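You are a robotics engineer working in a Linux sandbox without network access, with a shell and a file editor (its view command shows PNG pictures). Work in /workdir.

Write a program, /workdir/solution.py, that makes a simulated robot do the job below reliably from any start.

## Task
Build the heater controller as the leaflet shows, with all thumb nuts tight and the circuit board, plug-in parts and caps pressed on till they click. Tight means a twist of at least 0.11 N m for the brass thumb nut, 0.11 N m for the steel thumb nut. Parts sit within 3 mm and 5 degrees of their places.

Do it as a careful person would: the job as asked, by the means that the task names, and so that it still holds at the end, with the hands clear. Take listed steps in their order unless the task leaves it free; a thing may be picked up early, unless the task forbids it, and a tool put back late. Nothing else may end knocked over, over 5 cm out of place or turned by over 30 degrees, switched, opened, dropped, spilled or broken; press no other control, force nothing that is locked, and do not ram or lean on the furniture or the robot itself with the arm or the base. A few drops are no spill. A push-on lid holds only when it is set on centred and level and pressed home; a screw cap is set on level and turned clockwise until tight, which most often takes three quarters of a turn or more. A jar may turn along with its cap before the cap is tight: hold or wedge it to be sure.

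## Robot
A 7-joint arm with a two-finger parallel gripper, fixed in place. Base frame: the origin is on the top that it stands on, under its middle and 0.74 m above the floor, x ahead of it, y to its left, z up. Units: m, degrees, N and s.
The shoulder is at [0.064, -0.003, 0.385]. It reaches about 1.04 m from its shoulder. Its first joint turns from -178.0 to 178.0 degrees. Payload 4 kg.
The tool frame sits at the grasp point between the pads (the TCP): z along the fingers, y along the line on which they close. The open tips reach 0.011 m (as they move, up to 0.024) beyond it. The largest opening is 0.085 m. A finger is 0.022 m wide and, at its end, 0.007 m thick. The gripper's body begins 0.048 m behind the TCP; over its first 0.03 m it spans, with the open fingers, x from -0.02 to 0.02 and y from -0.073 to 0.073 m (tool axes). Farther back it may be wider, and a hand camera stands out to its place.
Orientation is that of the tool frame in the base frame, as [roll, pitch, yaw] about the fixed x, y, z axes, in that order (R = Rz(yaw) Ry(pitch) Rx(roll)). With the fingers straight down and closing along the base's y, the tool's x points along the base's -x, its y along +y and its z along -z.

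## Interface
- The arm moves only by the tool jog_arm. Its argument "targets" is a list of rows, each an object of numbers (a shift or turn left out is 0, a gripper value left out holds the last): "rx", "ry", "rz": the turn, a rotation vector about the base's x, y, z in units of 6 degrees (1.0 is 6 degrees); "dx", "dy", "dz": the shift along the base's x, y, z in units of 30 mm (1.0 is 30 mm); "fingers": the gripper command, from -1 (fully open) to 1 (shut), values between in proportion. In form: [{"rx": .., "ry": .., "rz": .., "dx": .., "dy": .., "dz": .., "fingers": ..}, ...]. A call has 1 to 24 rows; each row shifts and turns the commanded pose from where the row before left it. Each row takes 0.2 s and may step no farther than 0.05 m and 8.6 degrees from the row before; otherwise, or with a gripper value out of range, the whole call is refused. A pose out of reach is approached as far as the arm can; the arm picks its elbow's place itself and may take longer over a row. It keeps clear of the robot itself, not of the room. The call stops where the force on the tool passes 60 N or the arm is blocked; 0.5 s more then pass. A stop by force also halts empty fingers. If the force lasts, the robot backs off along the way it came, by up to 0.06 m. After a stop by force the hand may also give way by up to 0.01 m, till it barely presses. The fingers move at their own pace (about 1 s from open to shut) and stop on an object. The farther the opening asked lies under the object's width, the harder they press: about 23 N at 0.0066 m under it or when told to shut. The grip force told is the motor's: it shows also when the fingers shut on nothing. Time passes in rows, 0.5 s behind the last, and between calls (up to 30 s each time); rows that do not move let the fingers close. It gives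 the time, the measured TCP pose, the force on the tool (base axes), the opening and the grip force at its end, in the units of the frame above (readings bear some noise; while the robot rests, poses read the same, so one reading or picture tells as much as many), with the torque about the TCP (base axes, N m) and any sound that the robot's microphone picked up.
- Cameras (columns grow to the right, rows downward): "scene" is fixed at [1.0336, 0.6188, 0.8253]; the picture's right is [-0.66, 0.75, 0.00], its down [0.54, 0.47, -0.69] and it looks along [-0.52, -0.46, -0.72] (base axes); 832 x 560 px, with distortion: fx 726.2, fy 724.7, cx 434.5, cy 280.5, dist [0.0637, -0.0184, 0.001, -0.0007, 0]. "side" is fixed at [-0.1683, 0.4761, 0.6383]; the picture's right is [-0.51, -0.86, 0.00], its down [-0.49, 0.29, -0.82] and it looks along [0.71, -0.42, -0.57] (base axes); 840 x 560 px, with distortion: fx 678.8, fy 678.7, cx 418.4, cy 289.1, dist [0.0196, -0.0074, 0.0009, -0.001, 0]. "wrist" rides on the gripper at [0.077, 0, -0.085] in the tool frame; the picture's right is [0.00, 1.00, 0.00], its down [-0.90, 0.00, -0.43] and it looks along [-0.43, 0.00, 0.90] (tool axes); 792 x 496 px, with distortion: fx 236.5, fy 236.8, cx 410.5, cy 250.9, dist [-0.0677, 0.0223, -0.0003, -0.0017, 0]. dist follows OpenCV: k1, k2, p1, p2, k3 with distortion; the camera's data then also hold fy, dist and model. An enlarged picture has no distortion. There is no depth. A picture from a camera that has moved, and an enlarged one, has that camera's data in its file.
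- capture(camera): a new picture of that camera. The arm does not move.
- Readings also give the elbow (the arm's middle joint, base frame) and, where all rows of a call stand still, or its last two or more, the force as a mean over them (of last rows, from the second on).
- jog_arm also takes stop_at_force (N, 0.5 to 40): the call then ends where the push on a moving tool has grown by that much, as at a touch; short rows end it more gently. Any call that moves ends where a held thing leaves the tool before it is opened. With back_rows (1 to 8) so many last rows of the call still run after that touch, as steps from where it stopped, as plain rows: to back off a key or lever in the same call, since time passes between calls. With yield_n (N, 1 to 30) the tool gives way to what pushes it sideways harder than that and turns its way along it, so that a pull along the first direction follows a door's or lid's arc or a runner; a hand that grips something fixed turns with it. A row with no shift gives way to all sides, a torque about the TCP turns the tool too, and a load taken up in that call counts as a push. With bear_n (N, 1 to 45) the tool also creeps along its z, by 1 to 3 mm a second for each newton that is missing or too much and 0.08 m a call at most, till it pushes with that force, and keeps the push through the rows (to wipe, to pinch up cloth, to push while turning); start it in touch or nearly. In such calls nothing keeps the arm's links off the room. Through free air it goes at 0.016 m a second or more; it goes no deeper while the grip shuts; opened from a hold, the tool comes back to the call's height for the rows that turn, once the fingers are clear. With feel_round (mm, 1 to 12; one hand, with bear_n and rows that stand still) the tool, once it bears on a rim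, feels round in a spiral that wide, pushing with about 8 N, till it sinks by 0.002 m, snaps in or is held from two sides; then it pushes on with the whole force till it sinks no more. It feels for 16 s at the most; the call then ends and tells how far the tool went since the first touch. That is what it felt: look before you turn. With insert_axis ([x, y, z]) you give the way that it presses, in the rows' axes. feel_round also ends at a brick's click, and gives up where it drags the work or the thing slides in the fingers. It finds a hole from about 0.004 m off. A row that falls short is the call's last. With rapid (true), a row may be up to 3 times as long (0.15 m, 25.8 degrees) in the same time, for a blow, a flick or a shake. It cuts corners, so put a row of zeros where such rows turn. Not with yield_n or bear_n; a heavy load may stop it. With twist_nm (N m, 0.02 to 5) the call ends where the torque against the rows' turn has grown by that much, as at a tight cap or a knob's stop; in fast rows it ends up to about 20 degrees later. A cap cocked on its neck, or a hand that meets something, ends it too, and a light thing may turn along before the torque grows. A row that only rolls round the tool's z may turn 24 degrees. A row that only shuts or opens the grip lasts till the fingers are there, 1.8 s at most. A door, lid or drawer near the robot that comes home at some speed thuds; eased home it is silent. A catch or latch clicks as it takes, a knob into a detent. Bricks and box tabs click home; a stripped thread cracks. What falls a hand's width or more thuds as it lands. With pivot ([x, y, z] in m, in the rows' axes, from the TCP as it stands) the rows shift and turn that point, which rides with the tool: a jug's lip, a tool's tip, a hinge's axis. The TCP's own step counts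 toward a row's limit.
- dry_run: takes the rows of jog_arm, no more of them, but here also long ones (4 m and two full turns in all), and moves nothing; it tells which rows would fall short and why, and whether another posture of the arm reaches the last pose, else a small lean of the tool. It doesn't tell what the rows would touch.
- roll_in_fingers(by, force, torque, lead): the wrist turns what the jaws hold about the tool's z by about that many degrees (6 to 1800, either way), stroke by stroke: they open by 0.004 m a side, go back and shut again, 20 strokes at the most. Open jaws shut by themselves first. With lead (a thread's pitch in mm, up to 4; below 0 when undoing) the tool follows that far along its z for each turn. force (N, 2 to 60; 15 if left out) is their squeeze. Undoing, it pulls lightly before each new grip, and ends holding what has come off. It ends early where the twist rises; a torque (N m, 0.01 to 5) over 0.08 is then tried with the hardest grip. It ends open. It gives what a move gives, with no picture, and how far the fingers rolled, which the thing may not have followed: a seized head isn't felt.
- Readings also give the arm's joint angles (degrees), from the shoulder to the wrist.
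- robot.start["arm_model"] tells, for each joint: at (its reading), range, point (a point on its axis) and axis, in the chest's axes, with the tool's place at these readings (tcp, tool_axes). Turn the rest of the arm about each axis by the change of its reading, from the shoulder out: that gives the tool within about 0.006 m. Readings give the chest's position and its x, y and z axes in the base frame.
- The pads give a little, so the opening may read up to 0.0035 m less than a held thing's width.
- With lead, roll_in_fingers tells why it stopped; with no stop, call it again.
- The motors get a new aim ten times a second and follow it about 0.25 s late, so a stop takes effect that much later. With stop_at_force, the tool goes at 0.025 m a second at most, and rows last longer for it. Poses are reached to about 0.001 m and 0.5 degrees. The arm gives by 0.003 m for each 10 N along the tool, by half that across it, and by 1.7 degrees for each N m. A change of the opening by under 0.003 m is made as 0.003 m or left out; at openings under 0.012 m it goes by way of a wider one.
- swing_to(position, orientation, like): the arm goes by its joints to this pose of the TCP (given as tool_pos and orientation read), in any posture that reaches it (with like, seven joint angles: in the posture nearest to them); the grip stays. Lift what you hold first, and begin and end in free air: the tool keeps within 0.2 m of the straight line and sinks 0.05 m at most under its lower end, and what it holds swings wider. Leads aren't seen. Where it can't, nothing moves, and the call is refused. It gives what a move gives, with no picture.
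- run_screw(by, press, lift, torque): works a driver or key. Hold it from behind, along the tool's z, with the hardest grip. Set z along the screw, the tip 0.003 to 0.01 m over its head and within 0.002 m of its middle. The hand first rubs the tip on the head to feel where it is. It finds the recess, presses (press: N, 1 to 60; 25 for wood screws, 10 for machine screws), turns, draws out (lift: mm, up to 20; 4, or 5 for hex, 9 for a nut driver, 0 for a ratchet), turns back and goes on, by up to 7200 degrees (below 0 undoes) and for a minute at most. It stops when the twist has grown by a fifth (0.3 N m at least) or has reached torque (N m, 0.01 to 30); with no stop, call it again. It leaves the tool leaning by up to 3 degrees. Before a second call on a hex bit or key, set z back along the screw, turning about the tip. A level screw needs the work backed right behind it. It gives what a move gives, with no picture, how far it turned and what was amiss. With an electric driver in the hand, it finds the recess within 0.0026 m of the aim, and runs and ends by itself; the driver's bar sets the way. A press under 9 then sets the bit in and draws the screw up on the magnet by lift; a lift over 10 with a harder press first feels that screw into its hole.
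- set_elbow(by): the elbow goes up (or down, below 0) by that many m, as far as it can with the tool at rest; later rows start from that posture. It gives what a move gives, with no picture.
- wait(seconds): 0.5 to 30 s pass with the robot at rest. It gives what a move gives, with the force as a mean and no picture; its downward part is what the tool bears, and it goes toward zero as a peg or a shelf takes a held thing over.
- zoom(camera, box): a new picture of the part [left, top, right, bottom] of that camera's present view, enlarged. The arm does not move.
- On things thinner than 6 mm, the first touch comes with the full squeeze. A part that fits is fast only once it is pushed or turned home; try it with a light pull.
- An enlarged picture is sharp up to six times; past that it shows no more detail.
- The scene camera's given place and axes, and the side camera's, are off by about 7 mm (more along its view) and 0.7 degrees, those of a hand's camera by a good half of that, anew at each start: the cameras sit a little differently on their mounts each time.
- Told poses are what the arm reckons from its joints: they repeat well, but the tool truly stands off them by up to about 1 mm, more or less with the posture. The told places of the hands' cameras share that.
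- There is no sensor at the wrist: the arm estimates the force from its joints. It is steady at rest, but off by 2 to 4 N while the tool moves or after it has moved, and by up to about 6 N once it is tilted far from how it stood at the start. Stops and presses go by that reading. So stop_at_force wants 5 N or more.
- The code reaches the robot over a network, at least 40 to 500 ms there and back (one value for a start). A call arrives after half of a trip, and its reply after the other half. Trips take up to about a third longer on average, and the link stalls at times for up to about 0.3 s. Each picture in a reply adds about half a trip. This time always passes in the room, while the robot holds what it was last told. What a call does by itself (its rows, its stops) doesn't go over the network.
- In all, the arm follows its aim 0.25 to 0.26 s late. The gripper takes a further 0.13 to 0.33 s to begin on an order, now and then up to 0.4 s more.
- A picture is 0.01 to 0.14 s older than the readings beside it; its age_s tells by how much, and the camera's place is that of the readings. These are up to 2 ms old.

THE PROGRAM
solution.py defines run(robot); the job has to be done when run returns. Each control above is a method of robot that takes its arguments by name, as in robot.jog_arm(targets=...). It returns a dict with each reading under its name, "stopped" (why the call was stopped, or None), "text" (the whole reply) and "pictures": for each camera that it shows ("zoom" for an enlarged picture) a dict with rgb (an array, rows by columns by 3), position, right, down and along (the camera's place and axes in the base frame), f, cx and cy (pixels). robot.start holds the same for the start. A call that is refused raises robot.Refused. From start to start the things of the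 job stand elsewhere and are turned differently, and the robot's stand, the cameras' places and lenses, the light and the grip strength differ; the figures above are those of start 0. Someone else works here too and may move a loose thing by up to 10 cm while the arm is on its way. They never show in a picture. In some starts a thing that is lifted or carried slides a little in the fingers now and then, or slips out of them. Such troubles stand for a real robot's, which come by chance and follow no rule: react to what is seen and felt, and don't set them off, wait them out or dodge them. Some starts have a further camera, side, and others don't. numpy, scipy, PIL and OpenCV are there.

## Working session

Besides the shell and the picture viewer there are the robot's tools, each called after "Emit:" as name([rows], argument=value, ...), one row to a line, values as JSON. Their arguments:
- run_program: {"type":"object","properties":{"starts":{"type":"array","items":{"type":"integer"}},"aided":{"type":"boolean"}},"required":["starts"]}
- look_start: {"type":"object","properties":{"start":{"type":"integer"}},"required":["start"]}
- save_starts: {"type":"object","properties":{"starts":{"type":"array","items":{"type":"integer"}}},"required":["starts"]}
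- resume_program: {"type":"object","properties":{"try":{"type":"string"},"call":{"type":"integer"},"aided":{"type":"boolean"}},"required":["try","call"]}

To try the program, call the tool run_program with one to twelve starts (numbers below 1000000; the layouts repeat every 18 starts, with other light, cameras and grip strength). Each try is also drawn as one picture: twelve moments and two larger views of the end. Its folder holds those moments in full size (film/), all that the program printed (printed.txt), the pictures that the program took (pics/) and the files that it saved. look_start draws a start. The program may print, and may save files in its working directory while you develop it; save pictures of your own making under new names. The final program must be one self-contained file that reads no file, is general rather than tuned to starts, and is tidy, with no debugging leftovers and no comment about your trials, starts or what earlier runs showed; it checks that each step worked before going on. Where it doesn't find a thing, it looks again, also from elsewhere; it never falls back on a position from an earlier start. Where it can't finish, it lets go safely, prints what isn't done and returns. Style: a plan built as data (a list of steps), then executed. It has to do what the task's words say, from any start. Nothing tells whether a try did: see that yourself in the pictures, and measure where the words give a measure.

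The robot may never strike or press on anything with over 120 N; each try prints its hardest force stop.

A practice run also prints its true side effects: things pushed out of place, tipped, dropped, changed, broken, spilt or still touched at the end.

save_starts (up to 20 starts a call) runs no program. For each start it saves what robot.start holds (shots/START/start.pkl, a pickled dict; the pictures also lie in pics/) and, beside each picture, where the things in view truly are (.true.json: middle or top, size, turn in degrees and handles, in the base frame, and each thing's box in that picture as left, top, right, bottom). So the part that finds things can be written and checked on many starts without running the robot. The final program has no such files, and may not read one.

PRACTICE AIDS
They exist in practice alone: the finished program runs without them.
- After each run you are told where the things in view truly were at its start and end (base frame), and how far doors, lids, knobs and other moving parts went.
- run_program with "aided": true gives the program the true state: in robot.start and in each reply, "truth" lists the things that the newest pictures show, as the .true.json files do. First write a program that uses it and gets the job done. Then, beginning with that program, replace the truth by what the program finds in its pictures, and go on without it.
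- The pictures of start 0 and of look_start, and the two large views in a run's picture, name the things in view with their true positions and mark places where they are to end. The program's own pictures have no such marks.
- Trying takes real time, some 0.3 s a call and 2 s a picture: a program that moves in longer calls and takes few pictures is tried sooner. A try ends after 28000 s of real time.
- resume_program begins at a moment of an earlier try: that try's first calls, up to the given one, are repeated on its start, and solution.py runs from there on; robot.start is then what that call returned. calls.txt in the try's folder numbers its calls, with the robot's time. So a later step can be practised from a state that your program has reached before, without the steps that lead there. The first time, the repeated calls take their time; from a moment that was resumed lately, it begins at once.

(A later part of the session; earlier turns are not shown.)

View /workdir/dev/m0.png

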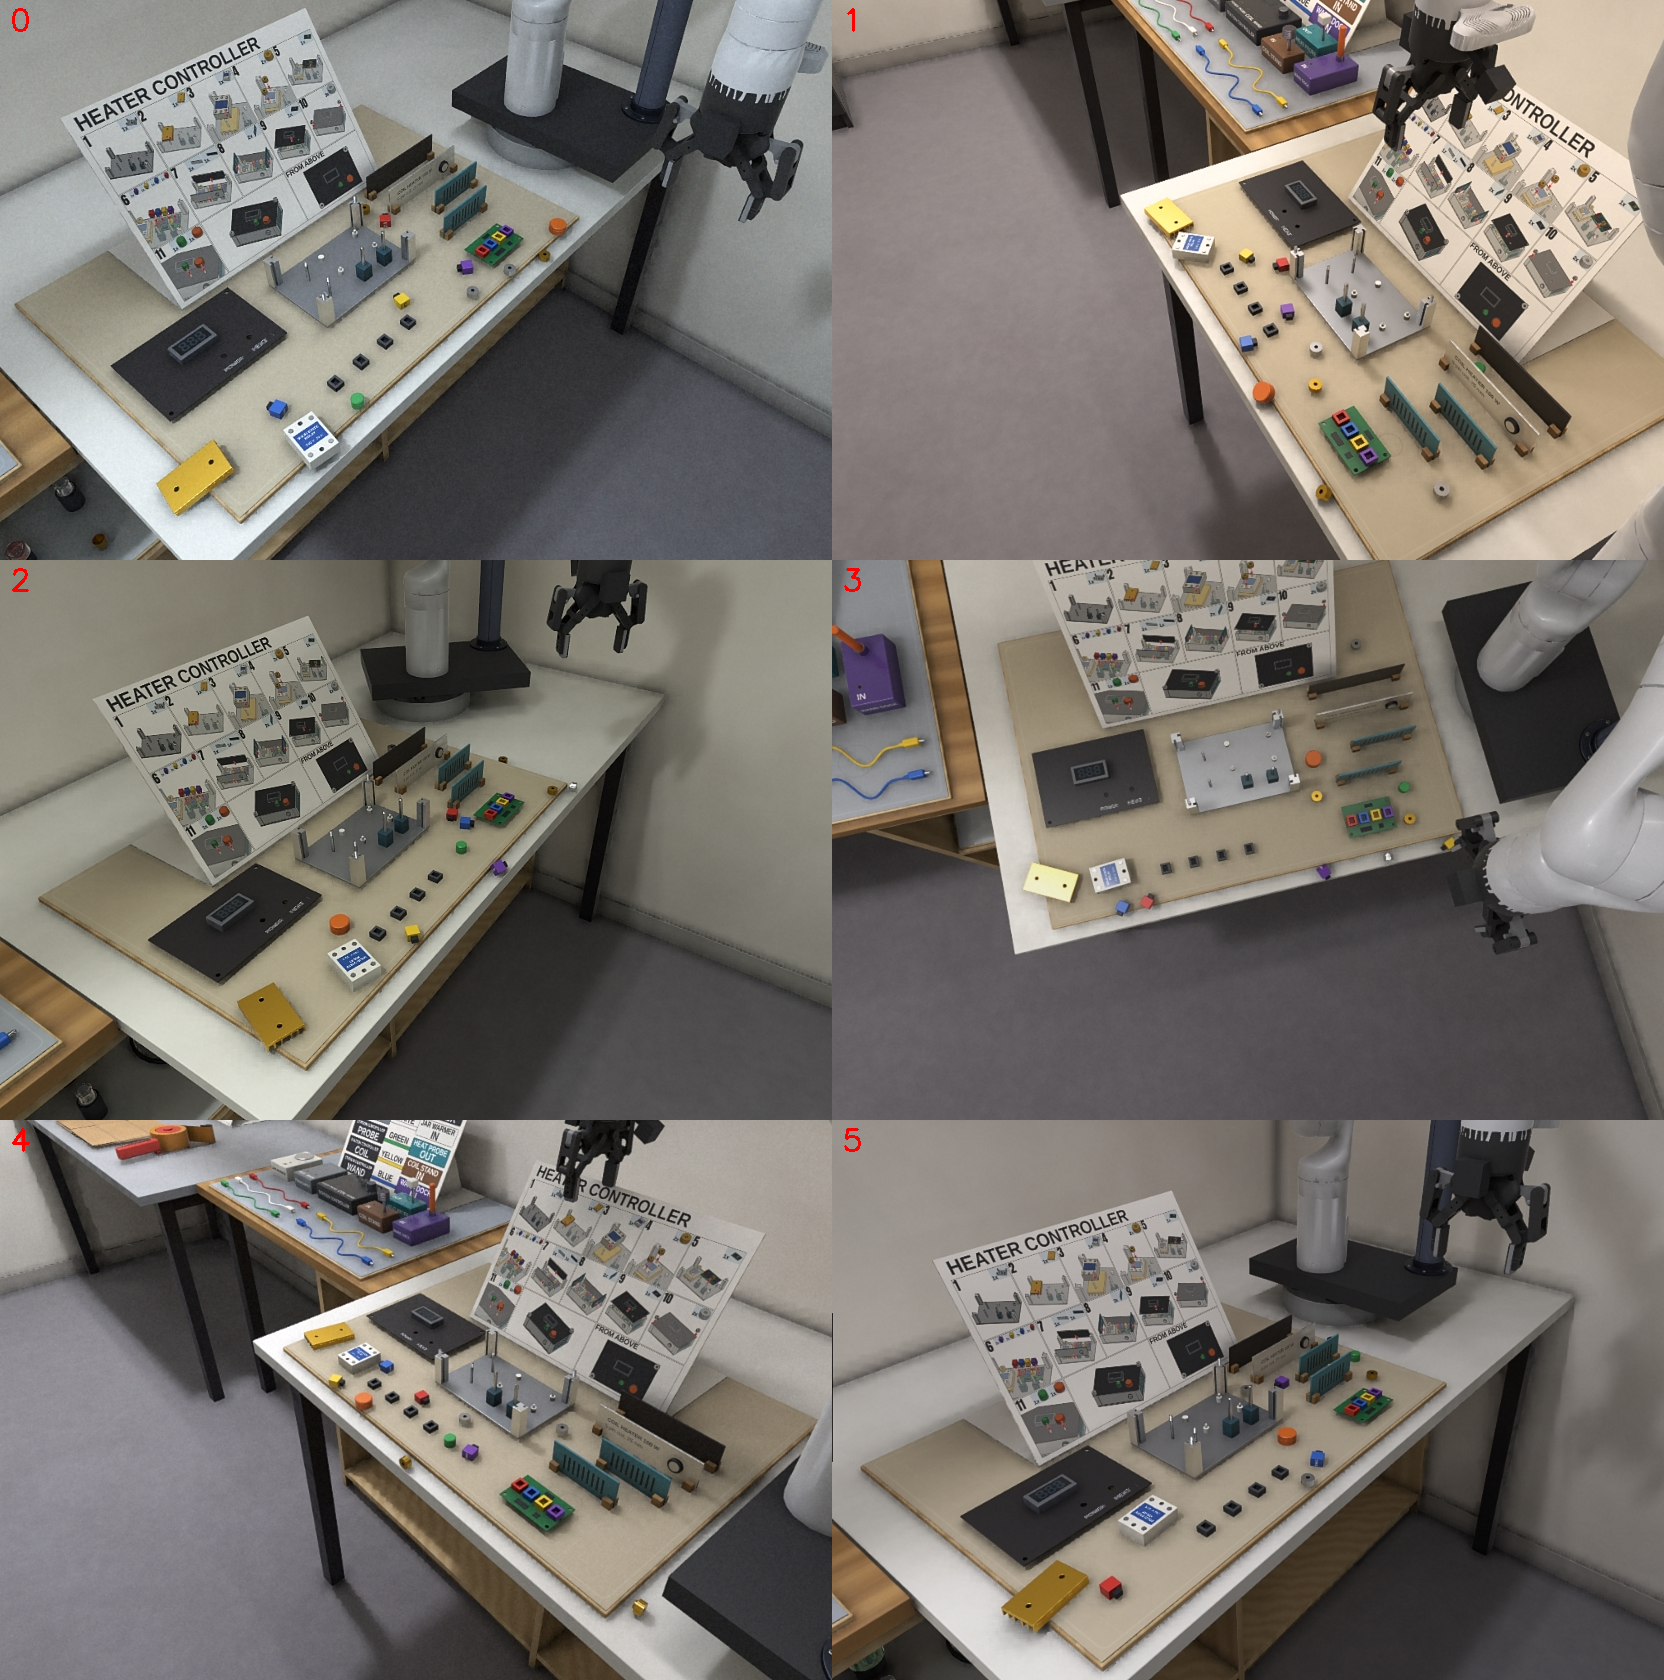

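View /workdir/dev/m6.png

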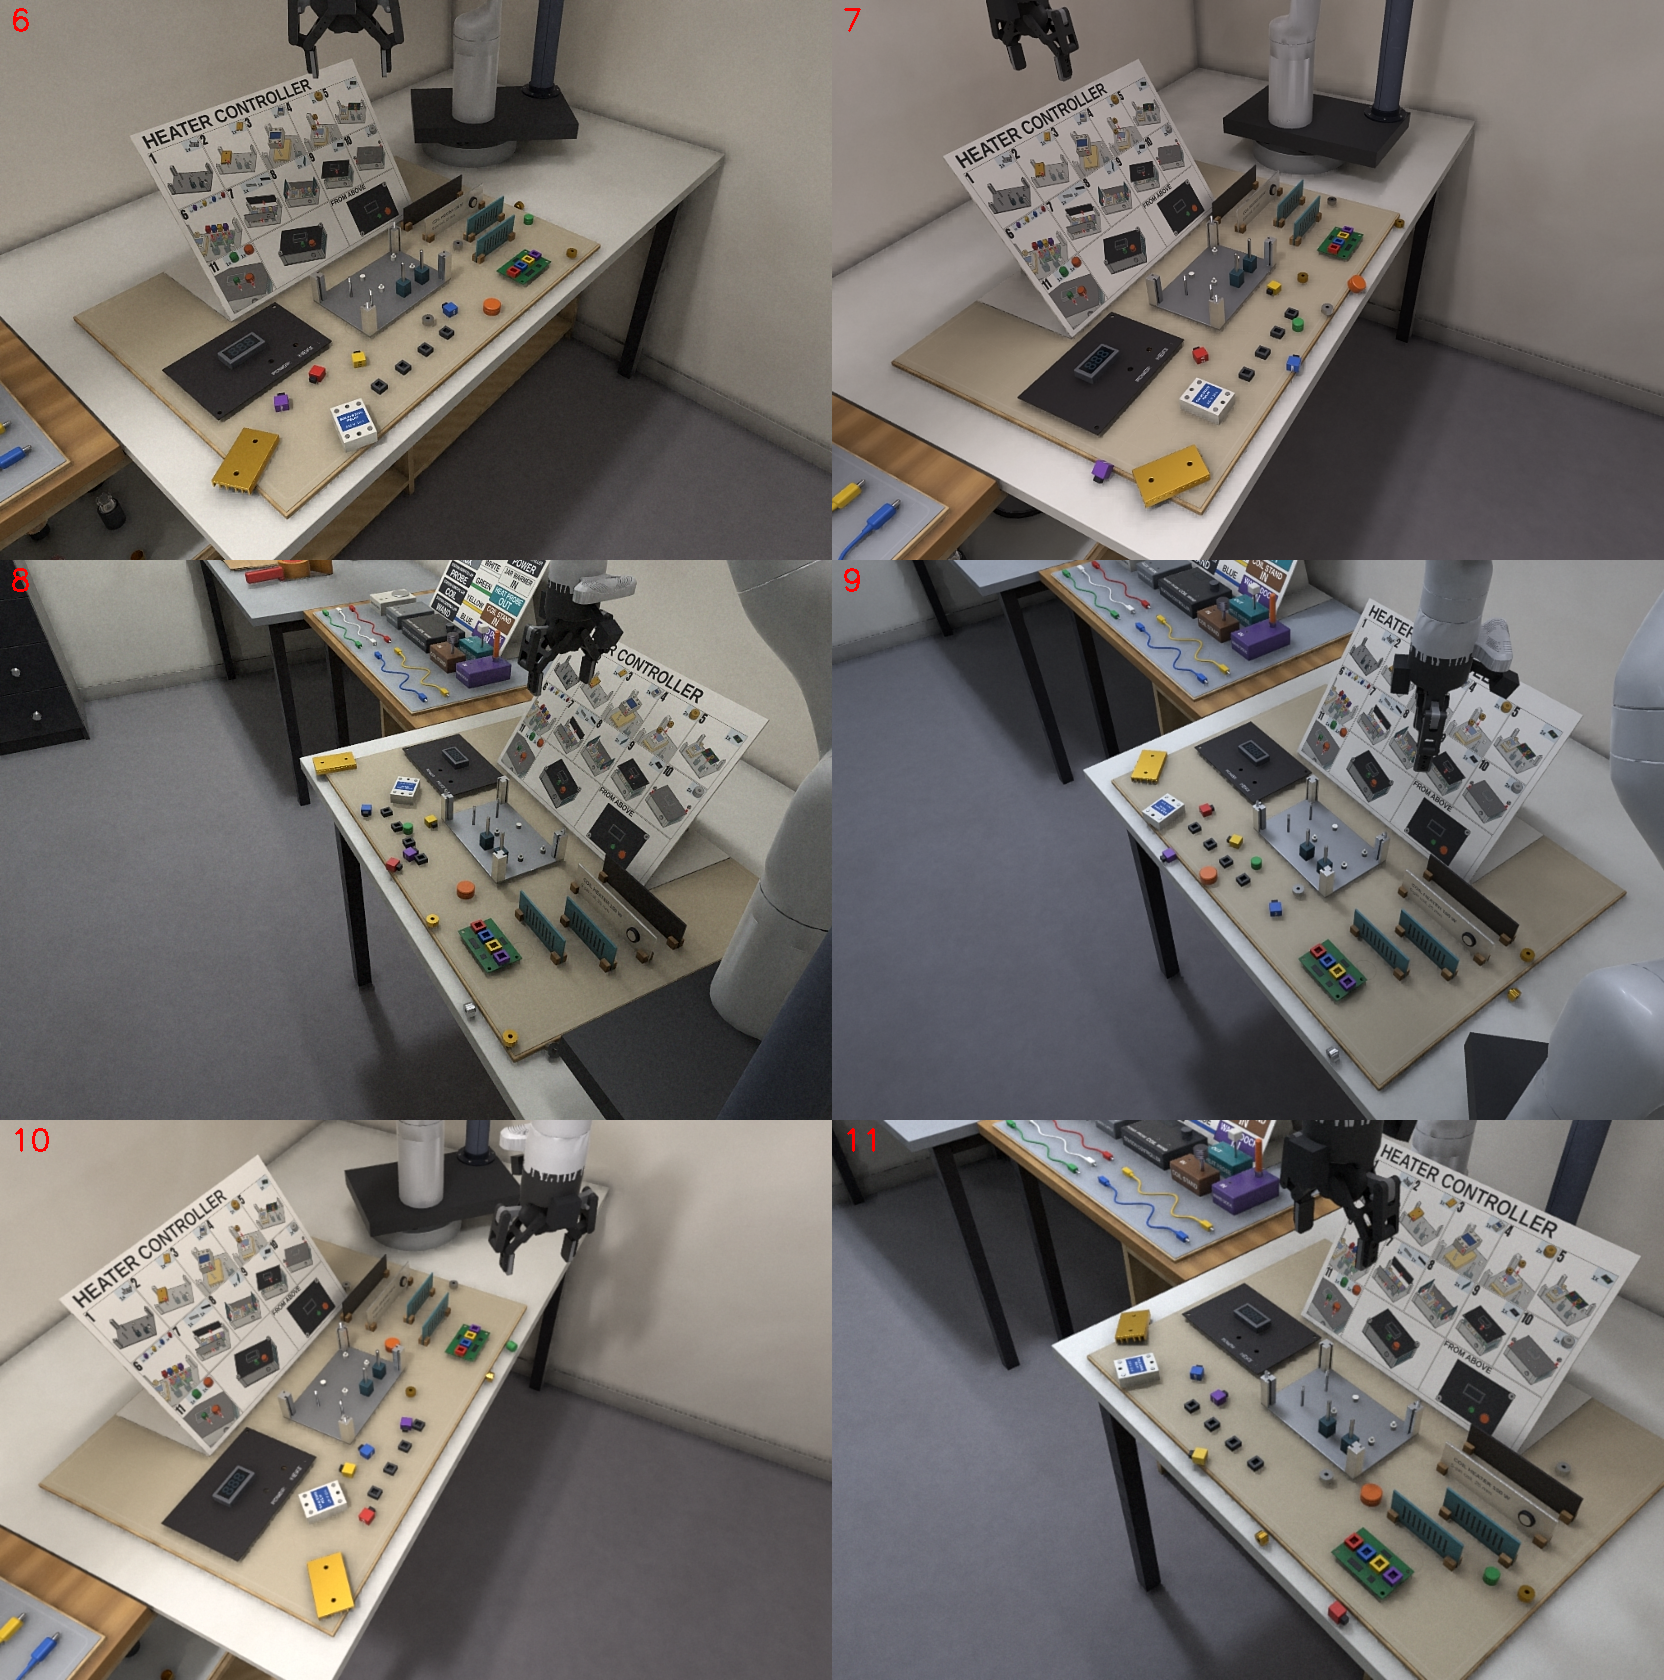

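View /workdir/dev/m12.png

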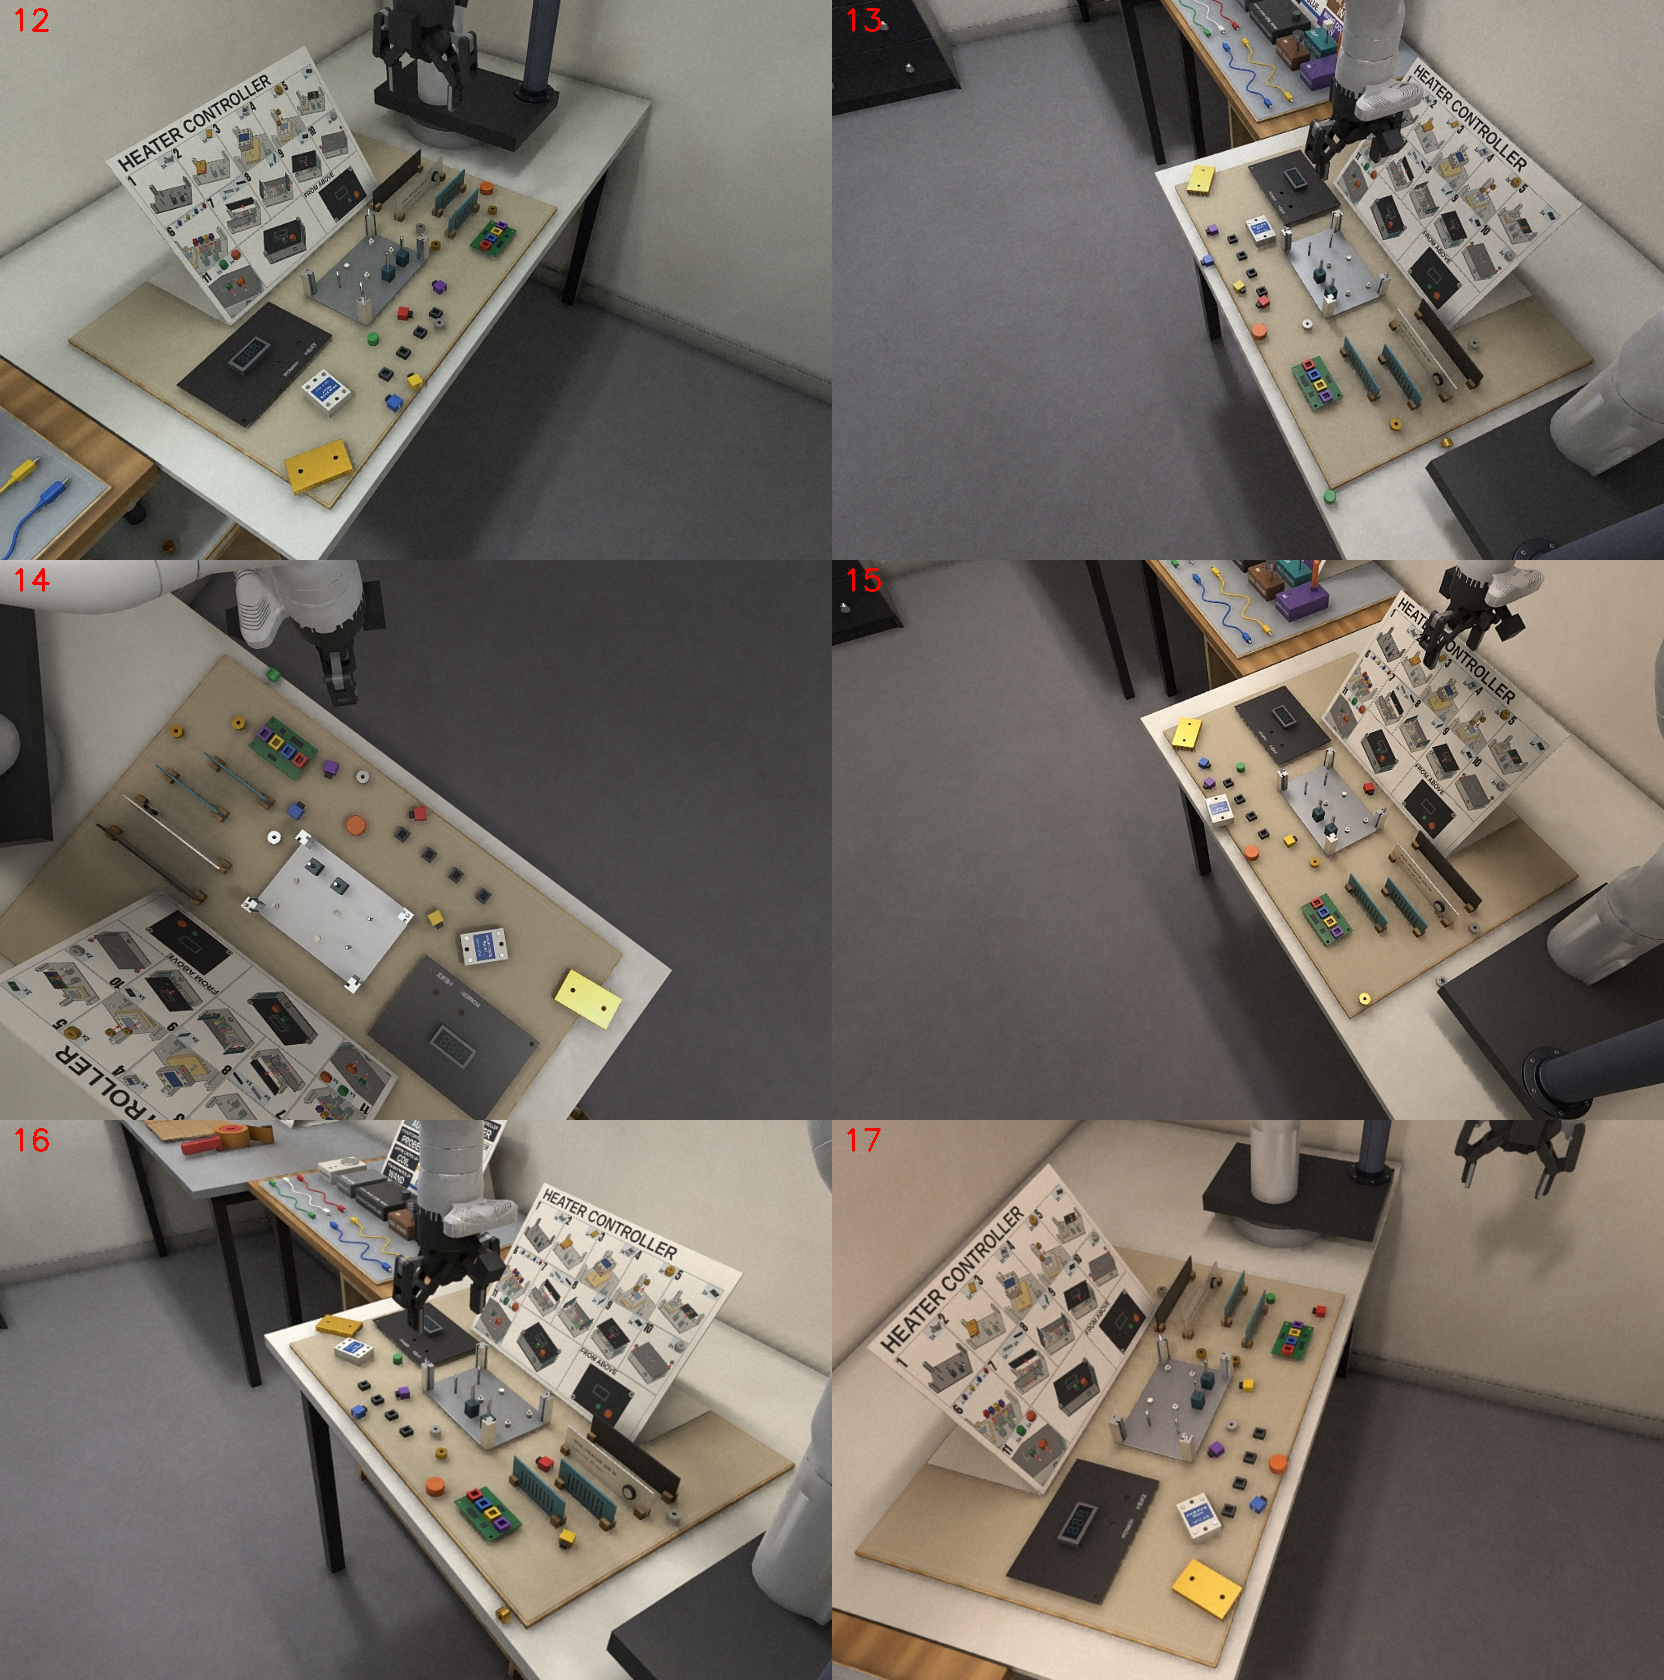

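```bash
cd /workdir; cat > dev/truth.py <<'EOF'
import json, numpy as np, glob
def truth(s):
    out=[]
    for c in ('scene','side','wrist'):
        for t in json.load(open(f'shots/{s}/pics/000_{c}.true.json'))['things']:
            if not any(t['name']==o['name'] and t['centre']==o['centre'] for o in out): out.append(t)
    return out
if __name__=='__main__':
  for s in range(18):
    T=truth(s)
    lid=[t for t in T if 'lid' in t['name']][0]
    pcb=[t for t in T if 'board' in t['name']][0]
    # mat frame as in start 0
    v=np.array(lid['centre'][:2])-pcb['centre'][:2]
    a=np.arctan2(v[1],v[0])-np.arctan2(-0.175,0.438)
    R=np.array([[np.cos(a),-np.sin(a)],[np.sin(a),np.cos(a)]])
    o=np.array(lid['centre'][:2])-R@[0.76,-0.045]
    print(f"--{s} ang {np.degrees(a):.1f} lidyaw {lid['yaw']} d {np.linalg.norm(v):.4f} robot in mat {np.round(-R.T@o,3)} lid {lid['centre']} pcb {pcb['centre']}")
    L=[]
    for t in T:
        p=R.T@(np.array(t['centre'][:2])-o)
        if any(k in t['name'] for k in ('panel','lid','board')) and s>1: continue
        L.append(f"{t['name'].split()[0]}({p[0]:.3f},{p[1]:.3f},{t['centre'][2]:.3f} y{t['yaw']-np.degrees(a):.0f} t{t['tilt']})")
    print(' '.join(L))
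print(set(t['name'] for s in range(18) for t in truth(s)))
EOF
python3 dev/truth.py
```

```text
--0 ang 0.0 lidyaw -180.0 d 0.4717 robot in mat [0. 0.] lid [0.76, -0.045, 0.027] pcb [0.322, 0.13, 0.024]
gold(0.882,0.109,0.017 y-100 t14) white(0.759,0.179,0.021 y172 t0) silver(0.287,-0.051,0.036 y-180 t2) black(0.287,-0.109,0.036 y-180 t2) teal(0.307,0.056,0.036 y-180 t2) teal(0.267,0.003,0.036 y-180 t2) black(0.760,-0.045,0.027 y-180 t0) brass(0.398,-0.087,0.017 y-86 t0) brass(0.281,0.201,0.006 y33 t0) green(0.322,0.130,0.024 y-180 t0) red(0.393,-0.044,0.018 y-136 t90) blue(0.756,0.107,0.018 y-72 t90) yellow(0.509,0.099,0.018 y-100 t90) purple(0.394,0.127,0.018 y-38 t90) steel(0.427,0.170,0.017 y115 t0) steel(0.352,0.183,0.017 y116 t0)
--1 ang 0.0 lidyaw -180.0 d 0.4717 robot in mat [-0.05  0.05] lid [0.81, -0.095, 0.027] pcb [0.372, 0.08, 0.024]
gold(0.833,0.168,0.017 y99 t0) white(0.741,0.163,0.021 y-40 t0) silver(0.287,-0.051,0.036 y-180 t2) black(0.287,-0.109,0.036 y-180 t2) teal(0.307,0.056,0.036 y-180 t2) teal(0.267,0.003,0.036 y-180 t2) black(0.760,-0.045,0.027 y-180 t0) brass(0.283,0.198,0.008 y-154 t43) brass(0.416,0.130,0.017 y163 t0) green(0.322,0.130,0.024 y-180 t0) red(0.641,0.058,0.018 y79 t90) blue(0.525,0.175,0.018 y-16 t90) yellow(0.682,0.095,0.018 y-161 t90) purple(0.548,0.097,0.018 y161 t90) steel(0.470,0.096,0.017 y-178 t0) steel(0.215,0.076,0.017 y35 t0)
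--2 ang -44.9 lidyaw 135.0 d 0.4717 robot in mat [-0.001 -0.249] lid [0.683, -0.392, 0.027] pcb [0.496, 0.041, 0.024]
gold(0.856,0.111,0.017 y-19 t0) white(0.742,0.146,0.021 y-18 t0) brass(0.216,0.183,0.017 y144 t0) brass(0.152,0.047,0.006 y-128 t0) red(0.384,0.072,0.018 y21 t90) blue(0.388,0.106,0.018 y114 t90) yellow(0.655,0.178,0.018 y52 t90) purple(0.453,0.204,0.011 y68 t90) steel(0.250,-0.155,0.017 y-52 t0) steel(0.169,0.204,0.008 y189 t90)
--3 ang 0.0 lidyaw -180.0 d 0.4717 robot in mat [ 0.   -0.05] lid [0.76, 0.005, 0.027] pcb [0.322, 0.18, 0.024]
gold(0.865,0.114,0.017 y61 t0) white(0.767,0.127,0.021 y-86 t0) brass(0.400,0.074,0.017 y37 t0) brass(0.256,0.149,0.017 y-22 t0) red(0.716,0.181,0.018 y35 t90) blue(0.761,0.184,0.018 y68 t90) yellow(0.202,0.206,0.009 y113 t90) purple(0.418,0.204,0.009 y102 t59) steel(0.264,-0.179,0.017 y123 t0) steel(0.305,0.203,0.008 y176 t90)
--4 ang 0.0 lidyaw -180.0 d 0.4717 robot in mat [ 0.   -0.05] lid [0.76, 0.005, 0.027] pcb [0.322, 0.18, 0.024]
gold(0.848,0.111,0.017 y-13 t0) white(0.747,0.115,0.021 y-180 t0) brass(0.145,0.153,0.008 y97 t90) brass(0.503,0.207,0.008 y-176 t90) red(0.592,0.101,0.018 y174 t90) blue(0.703,0.092,0.018 y8 t90) yellow(0.719,0.179,0.018 y-25 t90) purple(0.451,0.127,0.018 y-75 t90) steel(0.511,0.085,0.017 y137 t0) steel(0.397,-0.008,0.017 y60 t0)
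--5 ang -0.0 lidyaw -180.0 d 0.4717 robot in mat [ 0.   -0.15] lid [0.76, 0.105, 0.027] pcb [0.322, 0.28, 0.024]
gold(0.864,0.075,0.017 y-81 t0) white(0.715,0.074,0.021 y-86 t0) brass(0.175,-0.035,0.017 y116 t0) brass(0.234,0.089,0.017 y138 t0) red(0.814,0.126,0.018 y88 t90) blue(0.476,0.156,0.018 y-154 t90) yellow(0.259,0.027,0.018 y-18 t90) purple(0.351,-0.012,0.018 y2 t90) steel(0.525,0.176,0.017 y-116 t0) steel(0.404,-0.041,0.017 y88 t0)
--6 ang -44.9 lidyaw 135.0 d 0.4717 robot in mat [-0.001 -0.249] lid [0.683, -0.392, 0.027] pcb [0.496, 0.041, 0.024]
gold(0.868,0.098,0.017 y117 t0) white(0.748,0.159,0.021 y156 t0) brass(0.234,0.171,0.017 y86 t0) brass(0.155,0.003,0.008 y-88 t90) red(0.721,0.055,0.018 y22 t90) blue(0.491,0.103,0.018 y-99 t90) yellow(0.660,0.075,0.018 y-124 t90) purple(0.784,0.056,0.018 y-126 t90) steel(0.533,0.097,0.017 y158 t0) steel(0.347,0.004,0.017 y220 t0)
--7 ang -0.0 lidyaw -180.0 d 0.4717 robot in mat [ 0.  -0.1] lid [0.76, 0.055, 0.027] pcb [0.322, 0.23, 0.024]
gold(0.861,0.135,0.017 y-125 t0) white(0.747,0.115,0.021 y-180 t0) brass(0.196,0.199,0.006 y68 t0) brass(0.445,0.113,0.017 y158 t0) red(0.676,0.057,0.018 y-123 t90) blue(0.627,0.185,0.018 y103 t90) yellow(0.494,0.082,0.018 y-8 t90) purple(0.892,0.055,0.010 y0 t52) steel(0.500,0.181,0.017 y-179 t0) steel(0.197,0.060,0.017 y126 t0)
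--8 ang 0.0 lidyaw 180.0 d 0.4717 robot in mat [ 0.   -0.05] lid [0.76, 0.005, 0.027] pcb [0.322, 0.18, 0.024]
gold(0.872,0.164,0.017 y171 t0) white(0.716,0.079,0.021 y52 t0) brass(0.399,0.181,0.017 y142 t0) brass(0.184,0.183,0.017 y-32 t0) red(0.536,0.181,0.018 y0 t90) blue(0.693,0.168,0.018 y151 t90) yellow(0.610,0.077,0.018 y-177 t90) purple(0.550,0.144,0.018 y-77 t90) steel(0.153,0.140,0.008 y-81 t43) steel(0.247,0.203,0.008 y175 t90)
--9 ang -45.0 lidyaw 135.0 d 0.4713 robot in mat [-0.05  0.1 ] lid [0.47, -0.675, 0.027] pcb [0.284, -0.242, 0.024]
gold(0.863,0.118,0.017 y-135 t0) white(0.738,0.159,0.021 y13 t0) brass(0.177,-0.106,0.017 y162 t0) brass(0.150,-0.048,0.008 y89 t90) red(0.700,0.094,0.018 y-99 t90) blue(0.458,0.128,0.018 y-30 t90) yellow(0.609,0.100,0.018 y29 t90) purple(0.657,0.203,0.007 y130 t90) steel(0.462,0.080,0.017 y-119 t0) steel(0.231,0.206,0.008 y175 t90)
--10 ang -45.0 lidyaw 135.0 d 0.4713 robot in mat [-0.   -0.15] lid [0.612, -0.463, 0.027] pcb [0.426, -0.03, 0.024]
gold(0.829,0.153,0.017 y-45 t0) white(0.727,0.076,0.021 y-129 t0) brass(0.476,0.091,0.017 y54 t0) brass(0.374,0.197,0.008 y2 t90) red(0.714,0.145,0.018 y174 t90) blue(0.617,0.084,0.018 y-100 t90) yellow(0.661,0.077,0.018 y-80 t90) purple(0.544,0.118,0.018 y20 t90) steel(0.283,-0.156,0.017 y-39 t0) steel(0.182,0.036,0.017 y135 t0)
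--11 ang -90.0 lidyaw 90.0 d 0.4717 robot in mat [ 0.7  -0.45] lid [0.405, -0.06, 0.027] pcb [0.58, 0.378, 0.024]
gold(0.888,0.097,0.015 y52 t12) white(0.789,0.155,0.021 y158 t0) brass(0.439,0.202,0.008 y-3 t90) brass(0.179,0.026,0.017 y107 t0) red(0.302,0.204,0.009 y90 t90) blue(0.729,0.085,0.018 y-52 t90) yellow(0.594,0.187,0.018 y96 t90) purple(0.664,0.093,0.018 y-89 t90) steel(0.453,0.080,0.017 y-88 t0) steel(0.259,-0.168,0.017 y233 t0)
--12 ang -0.0 lidyaw -180.0 d 0.4717 robot in mat [ 0.   -0.15] lid [0.76, 0.105, 0.027] pcb [0.322, 0.28, 0.024]
gold(0.847,0.145,0.017 y55 t0) white(0.753,0.083,0.021 y-10 t0) brass(0.396,0.050,0.017 y137 t0) brass(0.251,0.090,0.017 y126 t0) red(0.563,0.094,0.018 y113 t90) blue(0.713,0.173,0.018 y-98 t90) yellow(0.665,0.178,0.018 y-14 t90) purple(0.480,0.107,0.018 y-105 t90) steel(0.552,0.153,0.017 y32 t0) steel(0.370,-0.000,0.017 y-158 t0)
--13 ang -0.0 lidyaw -180.0 d 0.4717 robot in mat [ 0.   -0.15] lid [0.76, 0.105, 0.027] pcb [0.322, 0.28, 0.024]
gold(0.864,0.131,0.017 y57 t0) white(0.668,0.076,0.021 y-92 t0) brass(0.148,-0.011,0.008 y-100 t90) brass(0.204,0.050,0.017 y-91 t0) red(0.507,0.146,0.018 y101 t90) blue(0.652,0.202,0.007 y81 t90) yellow(0.556,0.170,0.018 y-166 t90) purple(0.715,0.166,0.018 y90 t90) steel(0.429,0.092,0.017 y-60 t0) steel(0.271,-0.156,0.017 y-132 t0)
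--14 ang -45.0 lidyaw 135.0 d 0.4713 robot in mat [-0.   -0.15] lid [0.612, -0.463, 0.027] pcb [0.426, -0.03, 0.024]
gold(0.875,0.109,0.017 y97 t0) white(0.718,0.079,0.021 y-44 t0) brass(0.187,0.057,0.017 y92 t0) brass(0.249,0.120,0.017 y73 t0) red(0.532,0.171,0.018 y222 t90) blue(0.393,0.072,0.018 y91 t90) yellow(0.645,0.069,0.018 y-24 t90) purple(0.394,0.146,0.018 y-70 t90) steel(0.438,0.166,0.017 y130 t0) steel(0.393,0.022,0.017 y55 t0)
--15 ang -0.0 lidyaw -180.0 d 0.4717 robot in mat [ 0.   -0.15] lid [0.76, 0.105, 0.027] pcb [0.322, 0.28, 0.024]
gold(0.839,0.149,0.017 y49 t0) white(0.621,0.185,0.021 y78 t0) brass(0.428,0.085,0.017 y-21 t0) brass(0.174,0.155,0.017 y55 t0) red(0.515,-0.106,0.018 y161 t90) blue(0.744,0.154,0.018 y-152 t90) yellow(0.492,0.098,0.018 y-91 t90) purple(0.693,0.173,0.018 y106 t90) steel(0.178,-0.084,0.017 y-153 t0) steel(0.135,0.021,0.006 y-130 t180)
--16 ang 0.0 lidyaw -180.0 d 0.4717 robot in mat [-0.05 -0.05] lid [0.81, 0.005, 0.027] pcb [0.372, 0.18, 0.024]
gold(0.874,0.086,0.017 y127 t0) white(0.773,0.105,0.021 y114 t0) brass(0.457,0.118,0.017 y157 t0) brass(0.189,0.203,0.008 y4 t90) red(0.358,-0.001,0.018 y14 t90) blue(0.615,0.175,0.018 y4 t90) yellow(0.228,0.070,0.018 y116 t90) purple(0.620,0.092,0.018 y74 t90) steel(0.183,-0.083,0.017 y-24 t0) steel(0.506,0.097,0.017 y77 t0)
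--17 ang 0.0 lidyaw -180.0 d 0.4717 robot in mat [-0.05  0.  ] lid [0.81, -0.045, 0.027] pcb [0.372, 0.13, 0.024]
gold(0.796,0.147,0.017 y166 t0) white(0.704,0.100,0.021 y135 t0) brass(0.401,-0.013,0.017 y93 t0) brass(0.400,0.049,0.017 y-68 t0) red(0.234,0.156,0.018 y-83 t90) blue(0.654,0.173,0.018 y158 t90) yellow(0.447,0.084,0.018 y-76 t90) purple(0.586,0.080,0.018 y-28 t90) steel(0.534,0.089,0.017 y-112 t0) steel(0.271,-0.142,0.017 y-73 t0)
{'green circuit board', 'red fuse', 'blue timer module', 'yellow capacitor', 'black controller lid', 'purple sensor module', 'white relay', 'silver socket panel', 'steel thumb nut', 'black mains panel', 'teal vent panel', 'brass thumb nut', 'gold heat sink'}
```

```bash
cd /workdir
cat > solution.py <<'EOF'
import numpy as np, time
from scipy.spatial.transform import Rotation as Rot
def show(tag, r):
    print(tag, round(time.time()-T0,1), r['text'].replace('\n',' | '), list(r.get('pictures',{})), r.get('stopped'))
def pose(r):
    return np.array(r['tool_pos']), Rot.from_euler('xyz', r['orientation'], degrees=True).as_matrix()
def down(yaw, tilt=0):
    return (Rot.from_euler('z', yaw, degrees=True)*Rot.from_euler('y', -tilt, degrees=True)).as_matrix()@np.diag([-1.,1,-1])
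def rows(p0,R0,p1,R1):
    d=np.array(p1)-p0; w=Rot.from_matrix(R1@R0.T).as_rotvec(degrees=True)
    n=int(max(1,np.ceil(np.linalg.norm(d)/0.045),np.ceil(np.linalg.norm(w)/8)))
    return [dict(zip(('dx','dy','dz','rx','ry','rz'),map(float,np.r_[d/n/0.03,w/n/6])))]*n
def run(robot):
    global T0
    T0=time.time()
    r=robot.start
    def go(p,R):
        nonlocal r
        r=robot.jog_arm(targets=rows(*pose(r),p,R)); show('jog %s'%(p,),r)
    print(robot.dry_run(targets=rows(*pose(r),[0.9,0.1,0.1],down(0))))
    go([0.55,0.05,0.25],down(0))
    r2=robot.capture(camera='wrist'); show('cap',r2); print(list(r2))
    r2=robot.zoom(camera='wrist',box=[310,150,510,275]); show('zoom',r2)
    go([0.55,0.0,0.13],down(0))
    r2=robot.zoom(camera='wrist',box=[210,50,610,300]); show('zoom',r2)
    r=robot.jog_arm(targets=[{'fingers':1}]); show('shut',r)
    r=robot.jog_arm(targets=[{'fingers':0}]); show('half',r)
    r=robot.jog_arm(targets=[{'fingers':0.5}]); show('.5',r)
    r=robot.jog_arm(targets=[{'fingers':-0.5}]); show('-.5',r)
    r=robot.wait(seconds=0.5); show('wait',r)
    r=robot.swing_to(position=[0.36,0.13,0.13],orientation=[180,0,180]); show('swing',r)
    r2=robot.capture(camera='wrist'); show('cap',r2)
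    r=robot.swing_to(position=[0.76,0.13,0.13],orientation=[180,0,180]); show('swing',r)
    r2=robot.capture(camera='wrist'); show('cap',r2)
    try:
        r=robot.swing_to(position=[0.96,0.13,0.13],orientation=[180,0,180]); show('swing',r)
    except robot.Refused as e: print('refused',e)
EOF
```

```text
(no output)
```

Emit:
run_program(starts=[0])

```text
start 0: the program ran to its end; ended at 22 s after 16 calls; force stops 0; side effects: none; picture: runs/003_start0/film.png
truly, at the start (base frame, m): gold heat sink middle [0.882, 0.109, 0.017], turned -100.0 degrees; white relay middle [0.759, 0.179, 0.021], turned 172.0 degrees; silver socket panel middle [0.287, -0.051, 0.036], turned -180.0 degrees; black mains panel middle [0.287, -0.109, 0.036], turned -180.0 degrees; teal vent panel middle [0.307, 0.056, 0.036], turned -180.0 degrees; teal vent panel middle [0.267, 0.003, 0.036], turned -180.0 degrees; black controller lid middle [0.76, -0.045, 0.027], turned -180.0 degrees; brass thumb nut middle [0.398, -0.087, 0.017], turned -86.0 degrees; brass thumb nut middle [0.281, 0.201, 0.006], turned 33.0 degrees; green circuit board middle [0.322, 0.13, 0.024], turned -180.0 degrees; red fuse middle [0.393, -0.044, 0.018], turned -136.0 degrees; blue timer module middle [0.756, 0.107, 0.018], turned -72.0 degrees; yellow capacitor middle [0.509, 0.099, 0.018], turned -100.0 degrees; purple sensor module middle [0.394, 0.127, 0.018], turned -38.0 degrees; steel thumb nut middle [0.427, 0.17, 0.017], turned 115.0 degrees; steel thumb nut middle [0.352, 0.183, 0.017], turned 116.0 degrees
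truly, at the end (base frame, m): gold heat sink middle [0.882, 0.109, 0.017], turned -100.0 degrees; white relay middle [0.759, 0.179, 0.021], turned 172.0 degrees; silver socket panel middle [0.287, -0.051, 0.036], turned -180.0 degrees; black mains panel middle [0.287, -0.109, 0.036], turned -180.0 degrees; teal vent panel middle [0.307, 0.056, 0.036], turned -180.0 degrees; teal vent panel middle [0.267, 0.003, 0.036], turned -180.0 degrees; black controller lid middle [0.76, -0.045, 0.027], turned -180.0 degrees; brass thumb nut middle [0.398, -0.087, 0.017], turned -86.0 degrees; brass thumb nut middle [0.281, 0.201, 0.006], turned 33.0 degrees; green circuit board middle [0.322, 0.13, 0.024], turned -180.0 degrees; red fuse middle [0.393, -0.044, 0.018], turned -136.0 degrees; blue timer module middle [0.756, 0.107, 0.018], turned -72.0 degrees; yellow capacitor middle [0.509, 0.099, 0.018], turned -100.0 degrees; purple sensor module middle [0.394, 0.127, 0.018], turned -38.0 degrees; steel thumb nut middle [0.427, 0.17, 0.017], turned 115.0 degrees; steel thumb nut middle [0.352, 0.183, 0.017], turned 116.0 degrees
urn about the tool's z of: [360.0, -50.0] | chest position: [-0.0001, 0.0001, 0.3848] | chest axes: [[1.0, 0.0, 0.0], [0.0, 1.0, 0.0], [0.0, 0.0, 1.0]] [] None
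.5 5.2 clock: 11.3 | tool_pos: [0.5502, -0.0005, 0.1297] | orientation: [180.0, 0.0, 180.0] | ft_force: [0.2, 1.6, -1.3] | mean force: [0.22, 1.59, -1.16] | moment: [-0.52, -0.16, 0.01] | width: 0.0211 | gripper_force: 0.2 | joint angles: [-13.4, 46.8, -21.2, 96.5, 23.6, 41.1, 160.4] | elbow: [0.3558, -0.0771, 0.6739] | joints allow a turn about the tool's z of: [360.0, -50.0] | chest position: [-0.0001, 0.0001, 0.3848] | chest axes: [[1.0, 0.0, 0.0], [0.0, 1.0, 0.0], [0.0, 0.0, 1.0]] [] None
-.5 5.9 clock: 13.0 | tool_pos: [0.5502, -0.0005, 0.1297] | orientation: [180.0, 0.0, 180.0] | ft_force: [0.2, 1.6, -1.2] | mean force: [0.22, 1.61, -1.15] | moment: [-0.52, -0.14, 0.0] | width: 0.064 | gripper_force: 0.0 | joint angles: [-13.4, 46.8, -21.2, 96.5, 23.6, 41.1, 160.4] | elbow: [0.3558, -0.0771, 0.6739] | joints allow a turn about the tool's z of: [360.0, -50.0] | chest position: [-0.0001, 0.0001, 0.3848] | chest axes: [[1.0, 0.0, 0.0], [0.0, 1.0, 0.0], [0.0, 0.0, 1.0]] [] None
wait 6.1 clock: 14.1 | tool_pos: [0.5502, -0.0005, 0.1297] | orientation: [180.0, 0.0, 180.0] | ft_force: [0.2, 1.6, -1.2] | mean force: [0.21, 1.61, -1.13] | moment: [-0.52, -0.13, 0.01] | width: 0.064 | gripper_force: 0.1 | joint angles: [-13.4, 46.8, -21.2, 96.5, 23.6, 41.1, 160.4] | elbow: [0.3558, -0.0771, 0.6739] | chest position: [-0.0001, 0.0001, 0.3848] | chest axes: [[1.0, 0.0, 0.0], [0.0, 1.0, 0.0], [0.0, 0.0, 1.0]] [] None
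swing 6.7 clock: 16.4 | tool_pos: [0.3602, 0.1303, 0.1302] | orientation: [-179.9, 0.2, 180.0] | ft_force: [3.3, -0.9, -0.6] | moment: [0.13, 0.4, 0.06] | width: 0.064 | gripper_force: 0.1 | joint angles: [11.7, 34.2, -15.7, 128.4, 26.6, 20.3, 130.0] | elbow: [0.292, 0.0422, 0.7341] | chest position: [-0.0001, 0.0001, 0.3848] | chest axes: [[1.0, 0.0, 0.0], [0.0, 1.0, 0.0], [0.0, 0.0, 1.0]] [] None
cap 7.7 taken ['wrist'] None
swing 9.0 clock: 21.9 | tool_pos: [0.7602, 0.1292, 0.1301] | orientation: [179.8, 0.2, 179.8] | ft_force: [1.2, 1.4, -0.1] | moment: [-0.39, 0.29, 0.02] | width: 0.064 | gripper_force: 0.0 | joint angles: [0.6, 81.1, -62.8, 27.1, 61.7, 85.9, 155.3] | elbow: [0.475, -0.005, 0.4551] | chest position: [-0.0001, 0.0001, 0.3848] | chest axes: [[1.0, 0.0, 0.0], [0.0, 1.0, 0.0], [0.0, 0.0, 1.0]] [] None
cap 10.1 taken ['wrist'] None
refused it found no way there; nothing moved
```

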